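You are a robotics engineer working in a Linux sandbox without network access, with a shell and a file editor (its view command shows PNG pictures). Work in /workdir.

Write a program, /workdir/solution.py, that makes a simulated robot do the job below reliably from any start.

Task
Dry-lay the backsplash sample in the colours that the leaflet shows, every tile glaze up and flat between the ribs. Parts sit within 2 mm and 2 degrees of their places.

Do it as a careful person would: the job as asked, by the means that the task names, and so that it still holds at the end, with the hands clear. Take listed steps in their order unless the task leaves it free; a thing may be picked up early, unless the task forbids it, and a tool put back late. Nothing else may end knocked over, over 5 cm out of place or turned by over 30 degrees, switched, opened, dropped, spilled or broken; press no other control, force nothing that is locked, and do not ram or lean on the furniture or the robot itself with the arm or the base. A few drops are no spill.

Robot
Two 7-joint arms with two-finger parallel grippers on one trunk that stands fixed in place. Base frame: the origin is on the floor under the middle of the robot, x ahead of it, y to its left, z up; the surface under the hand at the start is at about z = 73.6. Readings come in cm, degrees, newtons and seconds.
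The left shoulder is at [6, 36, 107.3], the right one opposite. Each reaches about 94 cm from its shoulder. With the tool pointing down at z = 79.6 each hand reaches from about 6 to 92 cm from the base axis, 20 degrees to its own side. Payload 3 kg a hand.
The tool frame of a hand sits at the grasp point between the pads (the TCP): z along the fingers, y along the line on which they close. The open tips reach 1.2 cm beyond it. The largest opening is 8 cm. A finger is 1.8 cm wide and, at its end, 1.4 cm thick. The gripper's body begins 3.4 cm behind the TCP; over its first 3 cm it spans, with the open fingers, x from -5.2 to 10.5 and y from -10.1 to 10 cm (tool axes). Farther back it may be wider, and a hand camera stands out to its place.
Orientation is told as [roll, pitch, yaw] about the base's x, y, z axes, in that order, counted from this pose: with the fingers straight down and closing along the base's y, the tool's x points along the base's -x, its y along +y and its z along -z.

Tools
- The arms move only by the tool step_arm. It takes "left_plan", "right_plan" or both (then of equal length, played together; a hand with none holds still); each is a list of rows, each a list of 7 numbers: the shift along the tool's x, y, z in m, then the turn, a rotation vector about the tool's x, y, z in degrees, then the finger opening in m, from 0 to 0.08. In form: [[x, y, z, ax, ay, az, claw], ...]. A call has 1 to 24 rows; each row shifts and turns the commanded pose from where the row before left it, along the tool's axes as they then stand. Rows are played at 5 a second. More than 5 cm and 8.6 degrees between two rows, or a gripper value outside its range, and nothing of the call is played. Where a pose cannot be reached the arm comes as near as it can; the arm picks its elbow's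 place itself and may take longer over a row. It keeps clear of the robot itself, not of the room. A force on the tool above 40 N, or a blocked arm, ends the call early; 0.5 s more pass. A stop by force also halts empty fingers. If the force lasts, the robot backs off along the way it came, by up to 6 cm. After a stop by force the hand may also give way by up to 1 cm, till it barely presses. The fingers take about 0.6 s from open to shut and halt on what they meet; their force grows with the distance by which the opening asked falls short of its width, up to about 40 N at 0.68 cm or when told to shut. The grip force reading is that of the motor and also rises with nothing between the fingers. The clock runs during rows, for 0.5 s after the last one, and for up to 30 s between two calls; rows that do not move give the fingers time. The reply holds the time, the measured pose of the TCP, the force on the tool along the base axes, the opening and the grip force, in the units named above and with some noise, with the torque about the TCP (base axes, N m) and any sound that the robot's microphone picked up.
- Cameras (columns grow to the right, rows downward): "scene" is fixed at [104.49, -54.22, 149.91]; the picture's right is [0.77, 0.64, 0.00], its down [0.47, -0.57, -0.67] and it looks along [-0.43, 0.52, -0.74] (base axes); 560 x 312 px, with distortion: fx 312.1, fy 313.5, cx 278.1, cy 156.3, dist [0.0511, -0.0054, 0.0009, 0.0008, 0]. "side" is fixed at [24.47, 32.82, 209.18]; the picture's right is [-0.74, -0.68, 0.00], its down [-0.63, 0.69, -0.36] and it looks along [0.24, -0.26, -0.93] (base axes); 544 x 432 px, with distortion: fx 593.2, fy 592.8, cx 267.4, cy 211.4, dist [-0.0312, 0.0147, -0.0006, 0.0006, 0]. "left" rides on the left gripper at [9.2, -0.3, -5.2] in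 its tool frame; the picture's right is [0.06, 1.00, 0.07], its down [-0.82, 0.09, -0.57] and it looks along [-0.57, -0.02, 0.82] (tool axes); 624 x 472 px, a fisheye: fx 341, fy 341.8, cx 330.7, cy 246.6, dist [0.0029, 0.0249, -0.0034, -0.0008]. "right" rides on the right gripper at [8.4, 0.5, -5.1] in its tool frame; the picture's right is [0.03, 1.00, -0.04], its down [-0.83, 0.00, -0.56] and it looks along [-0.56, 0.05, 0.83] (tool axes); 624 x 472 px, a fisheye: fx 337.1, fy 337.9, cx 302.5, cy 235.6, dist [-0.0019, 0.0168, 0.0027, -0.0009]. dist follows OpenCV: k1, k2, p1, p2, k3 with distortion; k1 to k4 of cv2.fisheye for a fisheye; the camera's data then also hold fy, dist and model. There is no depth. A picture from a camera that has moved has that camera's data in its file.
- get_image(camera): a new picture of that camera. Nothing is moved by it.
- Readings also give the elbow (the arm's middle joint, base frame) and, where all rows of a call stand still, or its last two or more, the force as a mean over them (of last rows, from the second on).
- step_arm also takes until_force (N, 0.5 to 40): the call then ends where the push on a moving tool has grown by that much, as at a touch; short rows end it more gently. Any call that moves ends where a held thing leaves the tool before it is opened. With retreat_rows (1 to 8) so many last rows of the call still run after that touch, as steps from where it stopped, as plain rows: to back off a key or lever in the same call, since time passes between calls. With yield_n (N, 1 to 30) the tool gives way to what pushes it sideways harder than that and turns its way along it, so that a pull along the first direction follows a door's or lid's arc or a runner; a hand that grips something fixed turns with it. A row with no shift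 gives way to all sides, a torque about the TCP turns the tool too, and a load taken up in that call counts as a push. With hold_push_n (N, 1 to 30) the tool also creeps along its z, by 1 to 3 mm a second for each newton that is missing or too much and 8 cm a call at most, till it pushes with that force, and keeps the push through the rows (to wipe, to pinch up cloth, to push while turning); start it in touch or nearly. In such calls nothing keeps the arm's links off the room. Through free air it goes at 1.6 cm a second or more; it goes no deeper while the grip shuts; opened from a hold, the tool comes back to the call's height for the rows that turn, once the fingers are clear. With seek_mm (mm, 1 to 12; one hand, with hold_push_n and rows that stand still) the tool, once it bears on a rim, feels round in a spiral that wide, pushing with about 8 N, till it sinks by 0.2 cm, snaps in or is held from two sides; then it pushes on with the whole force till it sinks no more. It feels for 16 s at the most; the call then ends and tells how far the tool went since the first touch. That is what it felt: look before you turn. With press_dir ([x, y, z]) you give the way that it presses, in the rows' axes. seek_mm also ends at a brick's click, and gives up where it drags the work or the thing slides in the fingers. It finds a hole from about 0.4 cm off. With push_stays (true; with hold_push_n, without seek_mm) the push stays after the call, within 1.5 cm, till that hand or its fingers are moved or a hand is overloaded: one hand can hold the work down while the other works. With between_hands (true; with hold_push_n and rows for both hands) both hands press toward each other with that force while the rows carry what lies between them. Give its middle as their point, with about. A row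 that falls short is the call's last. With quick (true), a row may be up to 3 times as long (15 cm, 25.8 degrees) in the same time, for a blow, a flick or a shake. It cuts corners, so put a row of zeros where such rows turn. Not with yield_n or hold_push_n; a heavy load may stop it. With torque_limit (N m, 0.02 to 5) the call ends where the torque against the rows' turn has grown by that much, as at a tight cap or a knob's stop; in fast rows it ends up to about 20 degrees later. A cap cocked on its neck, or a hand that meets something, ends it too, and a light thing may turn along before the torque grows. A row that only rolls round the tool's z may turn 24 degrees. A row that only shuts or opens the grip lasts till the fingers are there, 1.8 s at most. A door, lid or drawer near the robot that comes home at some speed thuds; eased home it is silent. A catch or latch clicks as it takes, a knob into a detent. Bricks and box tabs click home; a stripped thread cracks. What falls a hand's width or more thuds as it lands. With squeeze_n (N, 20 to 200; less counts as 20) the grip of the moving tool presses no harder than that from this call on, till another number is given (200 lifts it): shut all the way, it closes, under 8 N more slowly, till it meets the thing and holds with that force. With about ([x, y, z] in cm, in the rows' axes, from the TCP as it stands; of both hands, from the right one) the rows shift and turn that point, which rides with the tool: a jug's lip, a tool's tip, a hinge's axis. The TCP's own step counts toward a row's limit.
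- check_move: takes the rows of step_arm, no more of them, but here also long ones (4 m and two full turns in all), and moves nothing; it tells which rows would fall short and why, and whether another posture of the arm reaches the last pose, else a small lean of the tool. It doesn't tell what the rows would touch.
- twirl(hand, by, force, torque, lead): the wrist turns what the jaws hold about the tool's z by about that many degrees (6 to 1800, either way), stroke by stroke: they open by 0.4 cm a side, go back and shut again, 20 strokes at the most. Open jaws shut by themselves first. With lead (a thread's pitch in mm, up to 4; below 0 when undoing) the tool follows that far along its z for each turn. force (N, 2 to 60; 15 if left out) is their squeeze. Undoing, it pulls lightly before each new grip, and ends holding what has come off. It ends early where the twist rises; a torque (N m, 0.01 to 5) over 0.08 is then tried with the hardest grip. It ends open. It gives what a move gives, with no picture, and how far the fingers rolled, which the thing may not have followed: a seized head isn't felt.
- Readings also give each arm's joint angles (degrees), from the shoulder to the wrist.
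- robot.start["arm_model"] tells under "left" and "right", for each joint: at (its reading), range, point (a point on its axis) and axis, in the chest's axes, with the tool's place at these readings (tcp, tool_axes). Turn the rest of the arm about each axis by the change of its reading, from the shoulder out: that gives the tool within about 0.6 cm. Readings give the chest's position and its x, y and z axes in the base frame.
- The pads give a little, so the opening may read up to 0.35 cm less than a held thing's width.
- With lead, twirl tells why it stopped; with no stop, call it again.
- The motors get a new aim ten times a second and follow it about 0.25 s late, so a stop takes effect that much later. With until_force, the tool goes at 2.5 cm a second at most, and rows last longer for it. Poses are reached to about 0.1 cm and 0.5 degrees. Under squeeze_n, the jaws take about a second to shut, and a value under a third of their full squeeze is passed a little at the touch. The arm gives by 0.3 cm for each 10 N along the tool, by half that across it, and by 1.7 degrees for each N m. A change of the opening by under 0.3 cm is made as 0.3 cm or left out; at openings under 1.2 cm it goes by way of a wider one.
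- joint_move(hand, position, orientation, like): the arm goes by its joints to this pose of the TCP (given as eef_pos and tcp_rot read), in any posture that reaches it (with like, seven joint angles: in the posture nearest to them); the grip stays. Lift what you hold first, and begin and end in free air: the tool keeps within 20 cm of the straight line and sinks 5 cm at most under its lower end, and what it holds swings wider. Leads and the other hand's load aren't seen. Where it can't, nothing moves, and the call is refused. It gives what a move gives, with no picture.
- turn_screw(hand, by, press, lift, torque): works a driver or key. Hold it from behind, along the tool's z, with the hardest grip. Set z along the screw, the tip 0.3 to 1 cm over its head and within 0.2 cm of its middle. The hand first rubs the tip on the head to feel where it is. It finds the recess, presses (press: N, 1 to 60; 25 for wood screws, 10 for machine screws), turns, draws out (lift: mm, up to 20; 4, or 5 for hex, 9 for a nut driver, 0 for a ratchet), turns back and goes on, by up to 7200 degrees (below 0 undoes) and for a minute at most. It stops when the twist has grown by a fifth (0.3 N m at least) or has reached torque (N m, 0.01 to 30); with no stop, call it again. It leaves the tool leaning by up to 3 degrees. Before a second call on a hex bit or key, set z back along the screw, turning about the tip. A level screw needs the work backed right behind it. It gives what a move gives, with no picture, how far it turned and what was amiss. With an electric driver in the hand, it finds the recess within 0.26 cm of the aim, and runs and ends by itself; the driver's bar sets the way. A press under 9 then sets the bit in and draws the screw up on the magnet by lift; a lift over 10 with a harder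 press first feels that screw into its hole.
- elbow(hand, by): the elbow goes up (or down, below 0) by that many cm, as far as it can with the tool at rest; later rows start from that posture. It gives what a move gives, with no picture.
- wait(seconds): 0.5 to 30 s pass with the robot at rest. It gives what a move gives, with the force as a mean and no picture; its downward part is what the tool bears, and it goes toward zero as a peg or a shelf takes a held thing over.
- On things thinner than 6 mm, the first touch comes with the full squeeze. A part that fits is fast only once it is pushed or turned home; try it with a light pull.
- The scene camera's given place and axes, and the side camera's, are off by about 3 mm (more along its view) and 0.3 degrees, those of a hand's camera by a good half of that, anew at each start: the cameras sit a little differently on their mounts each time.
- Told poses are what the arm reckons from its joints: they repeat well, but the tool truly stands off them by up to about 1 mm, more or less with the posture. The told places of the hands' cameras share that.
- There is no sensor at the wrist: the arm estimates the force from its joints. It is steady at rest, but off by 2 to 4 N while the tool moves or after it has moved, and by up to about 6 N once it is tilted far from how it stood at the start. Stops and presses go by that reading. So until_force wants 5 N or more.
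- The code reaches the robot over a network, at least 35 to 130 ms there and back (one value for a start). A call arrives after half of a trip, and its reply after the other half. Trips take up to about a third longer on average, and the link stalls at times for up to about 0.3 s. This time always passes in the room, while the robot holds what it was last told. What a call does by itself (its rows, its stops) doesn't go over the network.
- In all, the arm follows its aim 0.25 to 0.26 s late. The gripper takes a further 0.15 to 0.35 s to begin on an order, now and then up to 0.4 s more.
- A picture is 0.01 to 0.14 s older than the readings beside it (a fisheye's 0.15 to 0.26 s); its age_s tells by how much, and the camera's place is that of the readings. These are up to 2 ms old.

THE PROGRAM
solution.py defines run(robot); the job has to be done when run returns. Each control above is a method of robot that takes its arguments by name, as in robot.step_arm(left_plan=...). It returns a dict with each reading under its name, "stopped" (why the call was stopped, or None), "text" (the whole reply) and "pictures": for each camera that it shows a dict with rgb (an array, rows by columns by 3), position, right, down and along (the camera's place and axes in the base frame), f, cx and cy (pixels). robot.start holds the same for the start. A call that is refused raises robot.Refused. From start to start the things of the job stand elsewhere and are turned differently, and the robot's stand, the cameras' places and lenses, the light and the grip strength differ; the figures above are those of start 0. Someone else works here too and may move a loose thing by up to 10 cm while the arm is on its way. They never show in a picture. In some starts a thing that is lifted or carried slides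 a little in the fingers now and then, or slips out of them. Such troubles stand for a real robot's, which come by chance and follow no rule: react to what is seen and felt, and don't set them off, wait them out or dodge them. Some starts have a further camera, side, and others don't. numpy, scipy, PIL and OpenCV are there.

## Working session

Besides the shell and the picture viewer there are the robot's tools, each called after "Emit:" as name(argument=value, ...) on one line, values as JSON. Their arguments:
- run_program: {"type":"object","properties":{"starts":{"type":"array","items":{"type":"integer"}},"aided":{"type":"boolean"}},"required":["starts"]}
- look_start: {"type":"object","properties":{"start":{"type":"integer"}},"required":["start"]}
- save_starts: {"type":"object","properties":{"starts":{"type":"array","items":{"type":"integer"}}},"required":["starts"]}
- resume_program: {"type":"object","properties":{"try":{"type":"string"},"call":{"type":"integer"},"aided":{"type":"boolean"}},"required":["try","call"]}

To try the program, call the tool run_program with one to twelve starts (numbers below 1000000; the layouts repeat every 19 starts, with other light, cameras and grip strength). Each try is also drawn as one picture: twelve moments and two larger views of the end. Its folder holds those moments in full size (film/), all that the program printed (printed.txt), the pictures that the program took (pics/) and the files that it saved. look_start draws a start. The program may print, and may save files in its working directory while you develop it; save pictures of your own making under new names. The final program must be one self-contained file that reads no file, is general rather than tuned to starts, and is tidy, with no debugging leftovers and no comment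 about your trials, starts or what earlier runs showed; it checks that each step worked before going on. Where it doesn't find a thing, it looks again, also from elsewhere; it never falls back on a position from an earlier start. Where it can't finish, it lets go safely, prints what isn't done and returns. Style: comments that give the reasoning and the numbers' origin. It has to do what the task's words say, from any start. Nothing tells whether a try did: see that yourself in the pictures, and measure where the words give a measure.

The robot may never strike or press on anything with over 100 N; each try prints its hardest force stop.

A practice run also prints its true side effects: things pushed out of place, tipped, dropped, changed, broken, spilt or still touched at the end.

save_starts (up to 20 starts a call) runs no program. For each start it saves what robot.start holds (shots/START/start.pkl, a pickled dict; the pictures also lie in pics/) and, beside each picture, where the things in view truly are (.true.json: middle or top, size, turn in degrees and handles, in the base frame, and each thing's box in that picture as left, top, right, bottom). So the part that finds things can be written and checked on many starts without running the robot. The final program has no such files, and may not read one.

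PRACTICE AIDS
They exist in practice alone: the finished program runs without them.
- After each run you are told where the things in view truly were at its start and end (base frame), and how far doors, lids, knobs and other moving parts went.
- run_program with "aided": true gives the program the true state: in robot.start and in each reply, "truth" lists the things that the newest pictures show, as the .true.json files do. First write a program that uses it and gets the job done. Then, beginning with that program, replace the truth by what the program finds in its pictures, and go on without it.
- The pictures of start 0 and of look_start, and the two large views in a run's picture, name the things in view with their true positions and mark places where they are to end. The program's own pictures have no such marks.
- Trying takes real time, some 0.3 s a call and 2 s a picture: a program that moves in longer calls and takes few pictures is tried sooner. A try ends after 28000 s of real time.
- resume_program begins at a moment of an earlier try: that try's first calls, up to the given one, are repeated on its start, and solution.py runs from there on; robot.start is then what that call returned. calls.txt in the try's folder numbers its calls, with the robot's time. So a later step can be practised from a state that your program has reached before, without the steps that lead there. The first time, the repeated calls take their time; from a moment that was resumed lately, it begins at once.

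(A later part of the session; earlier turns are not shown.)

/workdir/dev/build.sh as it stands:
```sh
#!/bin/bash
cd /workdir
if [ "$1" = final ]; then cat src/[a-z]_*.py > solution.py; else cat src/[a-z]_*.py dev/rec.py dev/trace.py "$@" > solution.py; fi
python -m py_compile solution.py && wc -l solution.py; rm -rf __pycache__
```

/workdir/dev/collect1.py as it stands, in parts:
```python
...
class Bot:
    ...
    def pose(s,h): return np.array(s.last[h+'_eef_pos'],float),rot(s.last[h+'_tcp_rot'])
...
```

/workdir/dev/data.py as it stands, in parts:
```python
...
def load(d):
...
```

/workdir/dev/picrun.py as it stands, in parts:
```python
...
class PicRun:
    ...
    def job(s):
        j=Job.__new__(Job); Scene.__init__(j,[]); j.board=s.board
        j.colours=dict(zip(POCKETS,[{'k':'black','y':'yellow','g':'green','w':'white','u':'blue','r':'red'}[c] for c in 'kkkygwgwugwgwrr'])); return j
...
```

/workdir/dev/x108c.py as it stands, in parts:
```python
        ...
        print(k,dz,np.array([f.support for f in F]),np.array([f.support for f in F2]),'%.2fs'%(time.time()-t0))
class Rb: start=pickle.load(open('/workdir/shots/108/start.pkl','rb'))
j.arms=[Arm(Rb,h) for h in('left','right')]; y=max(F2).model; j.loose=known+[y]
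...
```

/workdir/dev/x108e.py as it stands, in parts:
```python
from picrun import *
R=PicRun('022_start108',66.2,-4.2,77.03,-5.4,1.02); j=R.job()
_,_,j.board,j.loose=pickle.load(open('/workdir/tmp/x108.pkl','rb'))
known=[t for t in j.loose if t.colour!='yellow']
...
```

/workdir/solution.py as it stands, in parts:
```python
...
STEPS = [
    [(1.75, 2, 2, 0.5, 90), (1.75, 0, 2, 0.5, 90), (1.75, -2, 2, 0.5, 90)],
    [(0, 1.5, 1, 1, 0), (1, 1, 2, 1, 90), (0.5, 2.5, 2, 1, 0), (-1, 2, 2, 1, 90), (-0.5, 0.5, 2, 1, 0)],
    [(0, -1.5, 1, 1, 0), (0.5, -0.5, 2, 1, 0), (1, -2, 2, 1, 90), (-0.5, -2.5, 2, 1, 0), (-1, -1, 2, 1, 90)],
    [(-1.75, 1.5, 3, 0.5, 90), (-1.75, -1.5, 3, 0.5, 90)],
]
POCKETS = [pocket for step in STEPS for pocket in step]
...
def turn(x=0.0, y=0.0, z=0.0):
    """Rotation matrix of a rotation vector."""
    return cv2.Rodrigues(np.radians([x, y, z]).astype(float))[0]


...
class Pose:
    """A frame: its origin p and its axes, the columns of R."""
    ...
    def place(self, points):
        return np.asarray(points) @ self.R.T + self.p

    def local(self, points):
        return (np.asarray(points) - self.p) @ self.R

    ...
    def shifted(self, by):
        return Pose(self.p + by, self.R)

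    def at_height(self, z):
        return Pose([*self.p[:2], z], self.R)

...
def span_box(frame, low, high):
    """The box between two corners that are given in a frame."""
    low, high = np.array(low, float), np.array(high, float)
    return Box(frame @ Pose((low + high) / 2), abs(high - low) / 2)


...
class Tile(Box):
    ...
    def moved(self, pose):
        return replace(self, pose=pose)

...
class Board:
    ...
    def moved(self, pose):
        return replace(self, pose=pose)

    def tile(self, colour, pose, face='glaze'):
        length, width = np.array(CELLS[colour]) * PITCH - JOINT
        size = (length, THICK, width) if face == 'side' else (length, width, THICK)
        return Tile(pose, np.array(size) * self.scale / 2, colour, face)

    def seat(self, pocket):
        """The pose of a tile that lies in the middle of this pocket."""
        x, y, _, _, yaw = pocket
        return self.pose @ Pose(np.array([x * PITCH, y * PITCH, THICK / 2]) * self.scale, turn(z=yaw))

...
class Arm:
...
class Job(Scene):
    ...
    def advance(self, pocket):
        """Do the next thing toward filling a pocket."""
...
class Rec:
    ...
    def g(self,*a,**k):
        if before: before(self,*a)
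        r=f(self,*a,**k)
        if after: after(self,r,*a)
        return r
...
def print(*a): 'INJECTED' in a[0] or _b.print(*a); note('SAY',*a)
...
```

Emit:
run_program(starts=[108,111,112,113], aided=true)

```text
start 108: the program ran to its end; ended at 1513 s after 884 calls; force stops 0; side effects: none; picture: runs/024_start108/film.png
truly, at the start (base frame, cm): black border tile middle [82.9, -20.0, 76.4], turned -71.0 degrees; black border tile middle [83.3, -3.5, 76.4], turned -121.0 degrees; black border tile middle [84.3, 5.9, 76.4], turned -119.0 degrees; green oblong tile middle [75.7, 16.3, 76.4], turned -174.0 degrees; white oblong tile middle [70.7, -34.3, 76.4], turned -172.0 degrees; yellow square tile middle [71.5, 31.8, 76.4], turned 176.0 degrees; white oblong tile middle [63.2, 26.4, 76.4], turned -22.0 degrees; green oblong tile middle [63.7, 18.5, 76.4], turned 173.0 degrees; white oblong tile middle [75.4, 24.9, 76.4], turned -5.0 degrees; green oblong tile middle [56.5, -33.3, 76.4], turned 171.0 degrees; blue square tile middle [63.4, -40.2, 76.4], turned 37.0 degrees; green oblong tile middle [57.3, -23.7, 76.4], turned 171.0 degrees; white oblong tile middle [72.7, -26.6, 76.4], turned 169.0 degrees; red border tile middle [80.8, -35.4, 76.4], turned 79.0 degrees; red border tile middle [87.2, 22.7, 76.4], turned 87.0 degrees; ribbed backer board middle [66.2, -4.2, 76.7], turned -95.0 degrees
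truly, at the end (base frame, cm): black border tile middle [75.2, -5.1, 77.6], turned 84.0 degrees; black border tile middle [76.2, 5.1, 77.6], turned -96.0 degrees; black border tile middle [74.2, -15.3, 77.6], turned 84.0 degrees; green oblong tile middle [71.9, 0.4, 77.6], turned 85.0 degrees; white oblong tile middle [70.3, -14.9, 77.6], turned -95.0 degrees; yellow square tile middle [67.0, 3.4, 77.6], turned 174.0 degrees; white oblong tile middle [70.1, 8.2, 77.6], turned -6.0 degrees; green oblong tile middle [62.1, 6.5, 77.6], turned 84.0 degrees; white oblong tile middle [60.7, -8.8, 77.6], turned -95.0 degrees; green oblong tile middle [62.5, -16.7, 77.6], turned 174.0 degrees; blue square tile middle [65.5, -11.8, 77.6], turned 85.0 degrees; green oblong tile middle [68.5, -6.9, 77.6], turned 174.0 degrees; white oblong tile middle [64.0, -1.4, 77.6], turned 174.0 degrees; red border tile middle [58.1, 4.3, 77.6], turned 84.0 degrees; red border tile middle [56.6, -10.9, 77.6], turned 84.0 degrees; orange crew t-shirt middle [60.2, -60.6, 79.0], its own corners (two of the hem, then the upper outer ends) [[50.8, -60.5, 74.9], [61.4, -58.9, 74.8], [51.0, -72.7, 75.8], [53.9, -54.0, 74.7]], the middle of its top edge [70.9, -64.8, 75.1], 12% lying open
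Tile 9 (blue): the tile slipped out of the fingers.
Tile 9 (blue): the tile slipped out of the fingers.
Tile 11 (white): the tile slipped out of the fingers.
Tile 12 (green): the tile slipped out of the fingers.
All tiles are laid and checked.

start 111: the program ran to its end; ended at 1362 s after 823 calls; force stops 0; side effects: none; picture: runs/024_start111/film.png
truly, at the start (base frame, cm): black border tile middle [84.4, -10.5, 75.5], turned 115.0 degrees; black border tile middle [82.1, 1.7, 75.5], turned 89.0 degrees; black border tile middle [81.6, 12.9, 75.5], turned -82.0 degrees; green oblong tile middle [72.6, 21.8, 75.5], turned -162.0 degrees; white oblong tile middle [70.5, 29.4, 75.5], turned 27.0 degrees; yellow square tile middle [71.6, -34.5, 75.5], turned 33.0 degrees; white oblong tile middle [64.4, -27.2, 75.5], turned -178.0 degrees; green oblong tile middle [77.2, -27.0, 75.5], turned 179.0 degrees; white oblong tile middle [76.9, -19.3, 75.5], turned -173.0 degrees; green oblong tile middle [60.8, 19.6, 75.5], turned 16.0 degrees; blue square tile middle [62.7, 35.1, 75.5], turned 175.0 degrees; green oblong tile middle [58.3, 26.6, 75.5], turned -168.0 degrees; white oblong tile middle [63.4, -20.2, 75.5], turned -176.0 degrees; red border tile middle [86.5, -26.4, 75.5], turned 99.0 degrees; red border tile middle [82.1, 26.9, 75.5], turned 109.0 degrees; ribbed backer board middle [67.1, -0.3, 75.7], turned -85.0 degrees
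truly, at the end (base frame, cm): black border tile middle [76.6, -9.6, 76.7], turned 94.0 degrees; black border tile middle [75.8, 0.4, 76.7], turned 94.0 degrees; black border tile middle [75.0, 10.3, 76.7], turned -85.0 degrees; green oblong tile middle [71.7, 5.1, 76.7], turned 95.0 degrees; white oblong tile middle [68.6, 12.4, 76.7], turned 5.0 degrees; yellow square tile middle [66.5, 7.2, 76.7], turned 95.0 degrees; white oblong tile middle [64.4, 2.0, 76.7], turned -175.0 degrees; green oblong tile middle [69.8, -2.6, 76.7], turned -175.0 degrees; white oblong tile middle [62.5, -5.7, 76.7], turned -85.0 degrees; green oblong tile middle [61.3, 9.3, 76.7], turned -85.0 degrees; blue square tile middle [67.7, -7.8, 76.7], turned 95.0 degrees; green oblong tile middle [65.6, -13.0, 76.7], turned -175.0 degrees; white oblong tile middle [72.9, -9.9, 76.7], turned -85.0 degrees; red border tile middle [59.0, -8.5, 76.7], turned 95.0 degrees; red border tile middle [57.8, 6.4, 76.7], turned 95.0 degrees; orange crew t-shirt middle [71.0, -56.9, 78.1], its own corners (two of the hem, then the upper outer ends) [[61.7, -58.5, 74.0], [71.8, -55.0, 73.9], [64.0, -70.4, 74.9], [63.7, -51.6, 73.8]], the middle of its top edge [82.2, -59.2, 74.2], 12% lying open
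Tile 11 (white): the white tile leaves the fingers no room.
All tiles are laid and checked.

start 112: the program ran to its end; ended at 1298 s after 774 calls; force stops 0; side effects: none; picture: runs/024_start112/film.png
truly, at the start (base frame, cm): black border tile middle [77.6, -10.5, 75.6], turned 78.0 degrees; black border tile middle [78.2, 2.9, 75.6], turned 80.0 degrees; black border tile middle [81.4, 14.6, 75.6], turned -107.0 degrees; green oblong tile middle [56.3, -16.0, 75.6], turned 177.0 degrees; white oblong tile middle [68.9, -23.8, 75.6], turned 177.0 degrees; yellow square tile middle [65.3, 39.8, 75.6], turned 154.0 degrees; white oblong tile middle [55.9, -23.2, 75.6], turned 177.0 degrees; green oblong tile middle [59.5, 25.5, 75.6], turned 177.0 degrees; white oblong tile middle [69.2, -16.6, 75.6], turned -168.0 degrees; green oblong tile middle [72.0, 33.4, 75.6], turned -175.0 degrees; blue square tile middle [62.3, -31.0, 75.6], turned 93.0 degrees; green oblong tile middle [57.9, 34.1, 75.6], turned 176.0 degrees; white oblong tile middle [70.7, 24.9, 75.6], turned 169.0 degrees; red border tile middle [78.0, -24.3, 75.6], turned 100.0 degrees; red border tile middle [81.3, 32.6, 75.6], turned 97.0 degrees; ribbed backer board middle [63.0, 4.6, 75.9], turned -93.0 degrees
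truly, at the end (base frame, cm): black border tile middle [71.7, 4.2, 76.8], turned 87.0 degrees; black border tile middle [72.2, 14.2, 76.8], turned 87.0 degrees; black border tile middle [71.2, -5.9, 76.8], turned -93.0 degrees; green oblong tile middle [65.3, 2.0, 76.8], turned 177.0 degrees; white oblong tile middle [67.5, -5.6, 76.8], turned -93.0 degrees; yellow square tile middle [63.4, 12.0, 76.8], turned 177.0 degrees; white oblong tile middle [57.7, -0.1, 76.8], turned -93.0 degrees; green oblong tile middle [68.2, 9.4, 76.8], turned 87.0 degrees; white oblong tile middle [60.6, 7.2, 76.8], turned 177.0 degrees; green oblong tile middle [59.9, -7.8, 76.8], turned 177.0 degrees; blue square tile middle [62.6, -2.8, 76.8], turned 177.0 degrees; green oblong tile middle [58.5, 14.9, 76.8], turned 87.0 degrees; white oblong tile middle [66.1, 16.9, 76.8], turned 177.0 degrees; red border tile middle [53.9, -2.4, 76.8], turned 87.0 degrees; red border tile middle [54.6, 12.5, 76.8], turned 87.0 degrees; orange crew t-shirt middle [59.4, -52.1, 78.2], its own corners (two of the hem, then the upper outer ends) [[50.0, -52.4, 74.2], [60.5, -50.3, 74.0], [50.7, -64.5, 75.1], [52.9, -45.8, 74.0]], the middle of its top edge [70.3, -55.8, 74.3], 12% lying open
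Tile 11 (white): the tile slipped out of the fingers.
All tiles are laid and checked.

start 113: the program ran to its end; ended at 1259 s after 773 calls; force stops 0; side effects: none; picture: runs/024_start113/film.png
truly, at the start (base frame, cm): black border tile middle [76.9, -10.7, 76.7], turned 135.0 degrees; black border tile middle [77.4, 0.7, 76.7], turned -104.0 degrees; black border tile middle [75.7, 15.0, 76.7], turned 69.0 degrees; green oblong tile middle [65.3, 20.4, 76.7], turned -171.0 degrees; white oblong tile middle [51.8, 27.6, 76.7], turned -174.0 degrees; yellow square tile middle [59.8, 34.9, 76.7], turned 21.0 degrees; white oblong tile middle [68.2, -29.0, 76.7], turned 167.0 degrees; green oblong tile middle [52.9, 20.3, 76.7], turned -177.0 degrees; white oblong tile middle [64.5, 29.6, 76.7], turned 26.0 degrees; green oblong tile middle [54.6, -20.9, 76.7], turned -3.0 degrees; blue square tile middle [62.2, -35.1, 76.7], turned -146.0 degrees; green oblong tile middle [54.5, -29.0, 76.7], turned 4.0 degrees; white oblong tile middle [66.7, -20.4, 76.7], turned 172.0 degrees; red border tile middle [77.4, -29.6, 76.7], turned -95.0 degrees; red border tile middle [75.4, 30.0, 76.7], turned 109.0 degrees; ribbed backer board middle [59.7, -0.1, 77.0], turned -87.0 degrees
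truly, at the end (base frame, cm): black border tile middle [67.9, 10.3, 77.9], turned -87.0 degrees; black border tile middle [68.4, 0.4, 77.9], turned -87.0 degrees; black border tile middle [69.0, -9.5, 77.9], turned 93.0 degrees; green oblong tile middle [64.4, 5.2, 77.9], turned 93.0 degrees; white oblong tile middle [61.5, 12.5, 77.9], turned -177.0 degrees; yellow square tile middle [59.3, 7.3, 77.9], turned -87.0 degrees; white oblong tile middle [65.2, -9.7, 77.9], turned -86.0 degrees; green oblong tile middle [54.2, 9.6, 77.9], turned 93.0 degrees; white oblong tile middle [55.0, -5.3, 77.9], turned -87.0 degrees; green oblong tile middle [62.3, -2.4, 77.9], turned 3.0 degrees; blue square tile middle [60.1, -7.5, 77.9], turned -177.0 degrees; green oblong tile middle [57.9, -12.6, 77.9], turned 3.0 degrees; white oblong tile middle [57.0, 2.3, 77.9], turned -177.0 degrees; red border tile middle [51.4, -8.0, 77.9], turned -87.0 degrees; red border tile middle [50.6, 6.9, 77.9], turned 93.0 degrees; orange crew t-shirt middle [62.1, -56.8, 79.4], its own corners (two of the hem, then the upper outer ends) [[52.8, -58.1, 75.3], [63.1, -54.9, 75.1], [54.8, -70.1, 76.2], [55.0, -51.2, 75.1]], the middle of its top edge [73.3, -59.3, 75.5], 12% lying open
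Tile 3 (black): the tile slipped out of the fingers.
Tile 6 (white): the white tile leaves the fingers no room.
Tile 13 (white): the tile slipped out of the fingers.
All tiles are laid and checked.
```

```bash
cd /workdir && dev/build.sh final; for d in runs/024_start111 runs/024_start113; do grep -B12 -A6 "no room" $d/detail.txt | cut -c1-230; echo ------; done
```

```text
1632 solution.py
FILL Tile 11 (white) (1, -2, 2, 1, 90)
 plan lay right whi [ 76.99 -19.23  75.52] y7 t0 hold [0.   0.   1.49] 0 slack 7.0
    531 893.0 r 1 {} [69.78, -2.51, 80.44] [-0.1, 0.2, 5.0] F [-0.8, 0.4, -0.3] g 0.0 
    532 896.1 r 9 {} [76.95, -19.22, 81.95] [0.2, 0.2, 7.2] F [-1.1, -1.5, 0.7] g 8.0 
    533 get_image
  locate white -0.4 -0.3 -0.4 -0.1 0.0 0.2 sup 1.00 n 37 [ 76.95 -19.26  75.49] 7.4
    534 897.9 r 5 {} [76.84, -19.24, 80.44] [0.2, 0.2, 7.2] F [-1.3, -0.7, 0.6] g 4.99 
    535 899.8 r 3 {'until_force': 9} [76.81, -19.22, 78.17] [0.2, 0.2, 7.2] F [-1.1, -1.2, 0.0] g 4.99 
    536 900.7 r 2 {} [77.08, -19.25, 78.22] [0.2, 0.2, 7.2] F [-0.2, -2.3, 0.4] g 4.99 
    537 901.7 r 2 {} [77.01, -19.18, 78.22] [-0.2, -0.1, 7.7] F [-0.3, -1.2, 0.3] g 4.99 
    538 902.7 r 2 {} [76.92, -19.21, 78.18] [-0.2, -0.1, 7.2] F [0.0, -0.2, 0.9] g 4.99 
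    539 904.0 r 3 {'until_force': 6} [76.92, -19.21, 77.36] [-0.2, -0.1, 7.2] F [-1.5, -1.3, 0.4] g 4.99 stopped in row 2 (right hand): the force on the tool changed by as much as was asked; the 
SAY Tile 11 (white): the white tile leaves the fingers no room.
 survey [ 76.89 -19.26  77.32]
    540 905.0 r 2 {} [76.97, -19.2, 80.48] [-0.2, -0.1, 7.2] F [-0.7, -0.7, 0.0] g 4.99 
    541 907.0 r 7 {} [74.55, -14.39, 91.08] [0.0, 0.2, 4.8] F [-0.3, -0.8, 0.3] g 8.0 
    542 get_image
    543 909.3 r 8 {} [68.36, -24.94, 91.11] [0.0, 0.2, 4.9] F [-0.1, 0.1, -0.9] g 8.0 
    544 get_image
------
    320 get_image
  fit follow_board board 0.1 0.2 -0.5 -0.0 -0.0 -0.1 sup 0.85 n 233 sd [0.24 0.26 0.08]
 surveyed 10 gre [ 54.47 -29.    76.71] y4 t0; whi [ 68.27 -29.    76.76] y167 t0; whi [64.52 29.66 76.75] y26 t0; red [75.56 30.03 76.71] y109 t0; gre [52.94 20.34 76.74] y4 t0; whi [ 66.74 -20.34  76.76] y172 t0; gre [ 54.58 -20
TRUTH white [-5.2  24.58  0.06] yaw -177 tilt 18 | err 0.14 yaw 3 tilt 19
 plan lay left whi [53.29 24.27 77.47] y3 t19 hold [0.   0.   1.49] 0 slack 32.4
    321 557.9 l 8 {} [53.27, 24.73, 83.91] [-19.3, 0.3, 3.4] F [-0.3, -1.2, 0.9] g 8.0 
    322 get_image
  locate white 0.0 0.0 -0.2 0.8 0.0 -0.1 sup 1.00 n 37 [53.3  24.26 77.46] 3.4
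  fit confirm green 0.1 0.8 -0.3 0.0 0.1 -0.7 sup 0.99 n 25 sd [0.19 0.29 0.33]
    323 560.0 l 5 {} [53.25, 25.08, 83.77] [-18.5, 0.4, 3.3] F [-1.1, -1.5, 1.2] g 5.59 
    324 562.4 l 3 {'until_force': 9} [53.25, 25.11, 80.03] [-18.5, 0.4, 3.3] F [-0.6, -1.2, 2.1] g 5.59 
    325 563.4 l 3 {'until_force': 6} [53.26, 24.98, 79.79] [-18.4, 0.4, 3.4] F [-0.8, -0.2, 2.5] g 5.59 stopped in row 1 (left hand): the force on the tool changed by as much as was asked; the c
SAY Tile 6 (white): the white tile leaves the fingers no room.
 survey [53.26 24.98 79.79]
    326 564.4 l 2 {} [53.27, 25.0, 83.36] [-18.5, 0.4, 3.4] F [-1.1, 0.1, 0.9] g 5.59 
    327 566.8 l 7 {} [51.02, 29.89, 92.28] [0.0, 0.0, 3.0] F [0.7, 0.0, 0.3] g 8.0 
    328 get_image
    329 569.0 l 8 {} [44.56, 19.59, 92.35] [0.0, 0.0, 3.1] F [0.1, 0.1, 0.1] g 8.0 
    330 get_image
------
```

```bash
cd /workdir/dev && cat > x_hem.py <<'EOF'
from picrun import *
import time
R=PicRun('022_start108',66.2,-4.2,77.03,-5.4,1.02); j=R.job()
_,_,j.board,L=pickle.load(open('/workdir/tmp/x108.pkl','rb')); b=j.board
class Rb: start=pickle.load(open('/workdir/shots/108/start.pkl','rb'))
j.arms=[Arm(Rb,h) for h in('left','right')]; j.fixtures=[span_box(b.pose@Pose([22.2,0,-2.35],turn(y=-60)),(0,-21,-3),(33,25,0))]
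z=L[0].pose.p[2]
j.loose=[b.tile(j.colours[p],b.seat(p).shifted([0,22,0]).at_height(z)) for p in STEPS[1]]   # a closed pinwheel on the plank
def pick(g): j.loose.remove(g.tile); j.held=g; print('pick',g.tile.colour,end=' '); return True
def down(place): j.loose.append(j.held.tile.moved(place)); print('-> aside',b.pose.local(place.p)); j.held=None
def slide(arm,t,tool,sh): t.pose=t.pose.shifted(sh); print('slide',t.colour,sh)
def settle(arm,p,w=0): b.laid[p]=j.colours[p]; print('-> laid'); return True
j.pick,j.set_down,j.slide,j.insert,j.settle=pick,down,slide,lambda p:None,settle
for _ in range(8):
    if POCKETS[3] in b.laid: break
    t0=time.time(); j.advance(POCKETS[3]); print('   %.0f s'%(time.time()-t0))
EOF
OMP_NUM_THREADS=1 python x_hem.py; cd /workdir; dev/build.sh final; awk 'length>120' solution.py | wc -l; grep -n -i -E "truth|pickle|open\(|start [0-9]|trial|debug" solution.py; sed -n '/^def locate/,/^def patches/p' solution.py
```

```text
left 0.98 [66.26 -4.17 77.03] 1.022062025191854 [ 0.13 -0.05 -0.36 -0.09  0.08  0.06]
right 0.95 [66.22 -4.18 77.03] 1.0216300716749105 [ 0.09  0.23 -0.11  0.16  0.1  -0.33]
slide green [ 1.99 -0.19 -0.01]
   14 s
pick white -> aside [-17.46  18.    -1.81]
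   3 s
slide yellow [ 0.94  1.77 -0.01]
   0 s
pick yellow -> laid
   0 s
1632 solution.py
0
def locate(guess, views, solids):
    """Fit a roughly placed tile as it would rest on the solids.

    A side shows as two parallel edges and the fit may settle on the wrong one,
    and a tile may hang on something by a mere corner.  So a poor fit is tried
    again with a wider foot and from each side of the best one so far, provided
    that there is a second view to tell a higher tile from a nearer one.
    """
    solids = [box for box in solids if box.distance(guess.pose.p) < guess.half[0] + 5]

    def attempt(tile, shift, margin):
        tile = tile.moved(tile.pose @ Pose([*shift, 0]))
        for foot, reach in ((margin, 0.7), (margin / 3, 0.35)):
            tile = resting(tile.moved(tile.pose @ Pose(-tile.half[2] * UP)), solids, foot)
            found = fit(tile, views, solids, FLAT if tile.pose.tilt < 0.5 else LEANING, reach)
            tile = found.model
        # Tiles seldom lean, but a leaning model fits stray edges more easily: it is marked down.
        return replace(found, support=found.support - tile.pose.tilt / 400)

    best = attempt(guess, (0, 0), 0.4)
    if guess.pose.tilt > 3:
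        best = max(fit(guess, views, solids, LEANING, 0.3), best)
    if len(views) < 2:
        return best
    for step in (0.6, 1.5, 0.6):
        centre = best.model
        for shift, margin in [((0, 0), -0.4)] + [(step * way, 0.15) for way in SIDEWAYS]:
            if best.support < CLEAR:
                best = max(best, attempt(centre, shift, margin))
        if best.support < 0.25:
            break
    # A tile that is wedged between others, or lies under one, doesn't rest on top of the solids.
    # A fit that is free in every way finds it.  As that also gains up to 0.2 on a tile that does
    # rest, it has to be better by more, and to touch the solids without sinking in.
    for way in SIDEWAYS if best.support < 0.75 else ():
        found = fit(guess.moved(guess.pose @ Pose(R=turn(*15 * way))), views, solids, FREE, 0.8)
        foot = found.model.pose.place(lattice(-guess.half[:2], guess.half[:2], 0.2) - guess.half[2] * UP)
        if found.support > CLEAR and abs(min(box.distance(foot).min() for box in solids)) < 0.25:
            best = max(best, attempt(found.model, (0, 0), 0.15))
            return found if found.support > best.support + 0.2 else best
    return best


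def patches(like, half, cell):
```

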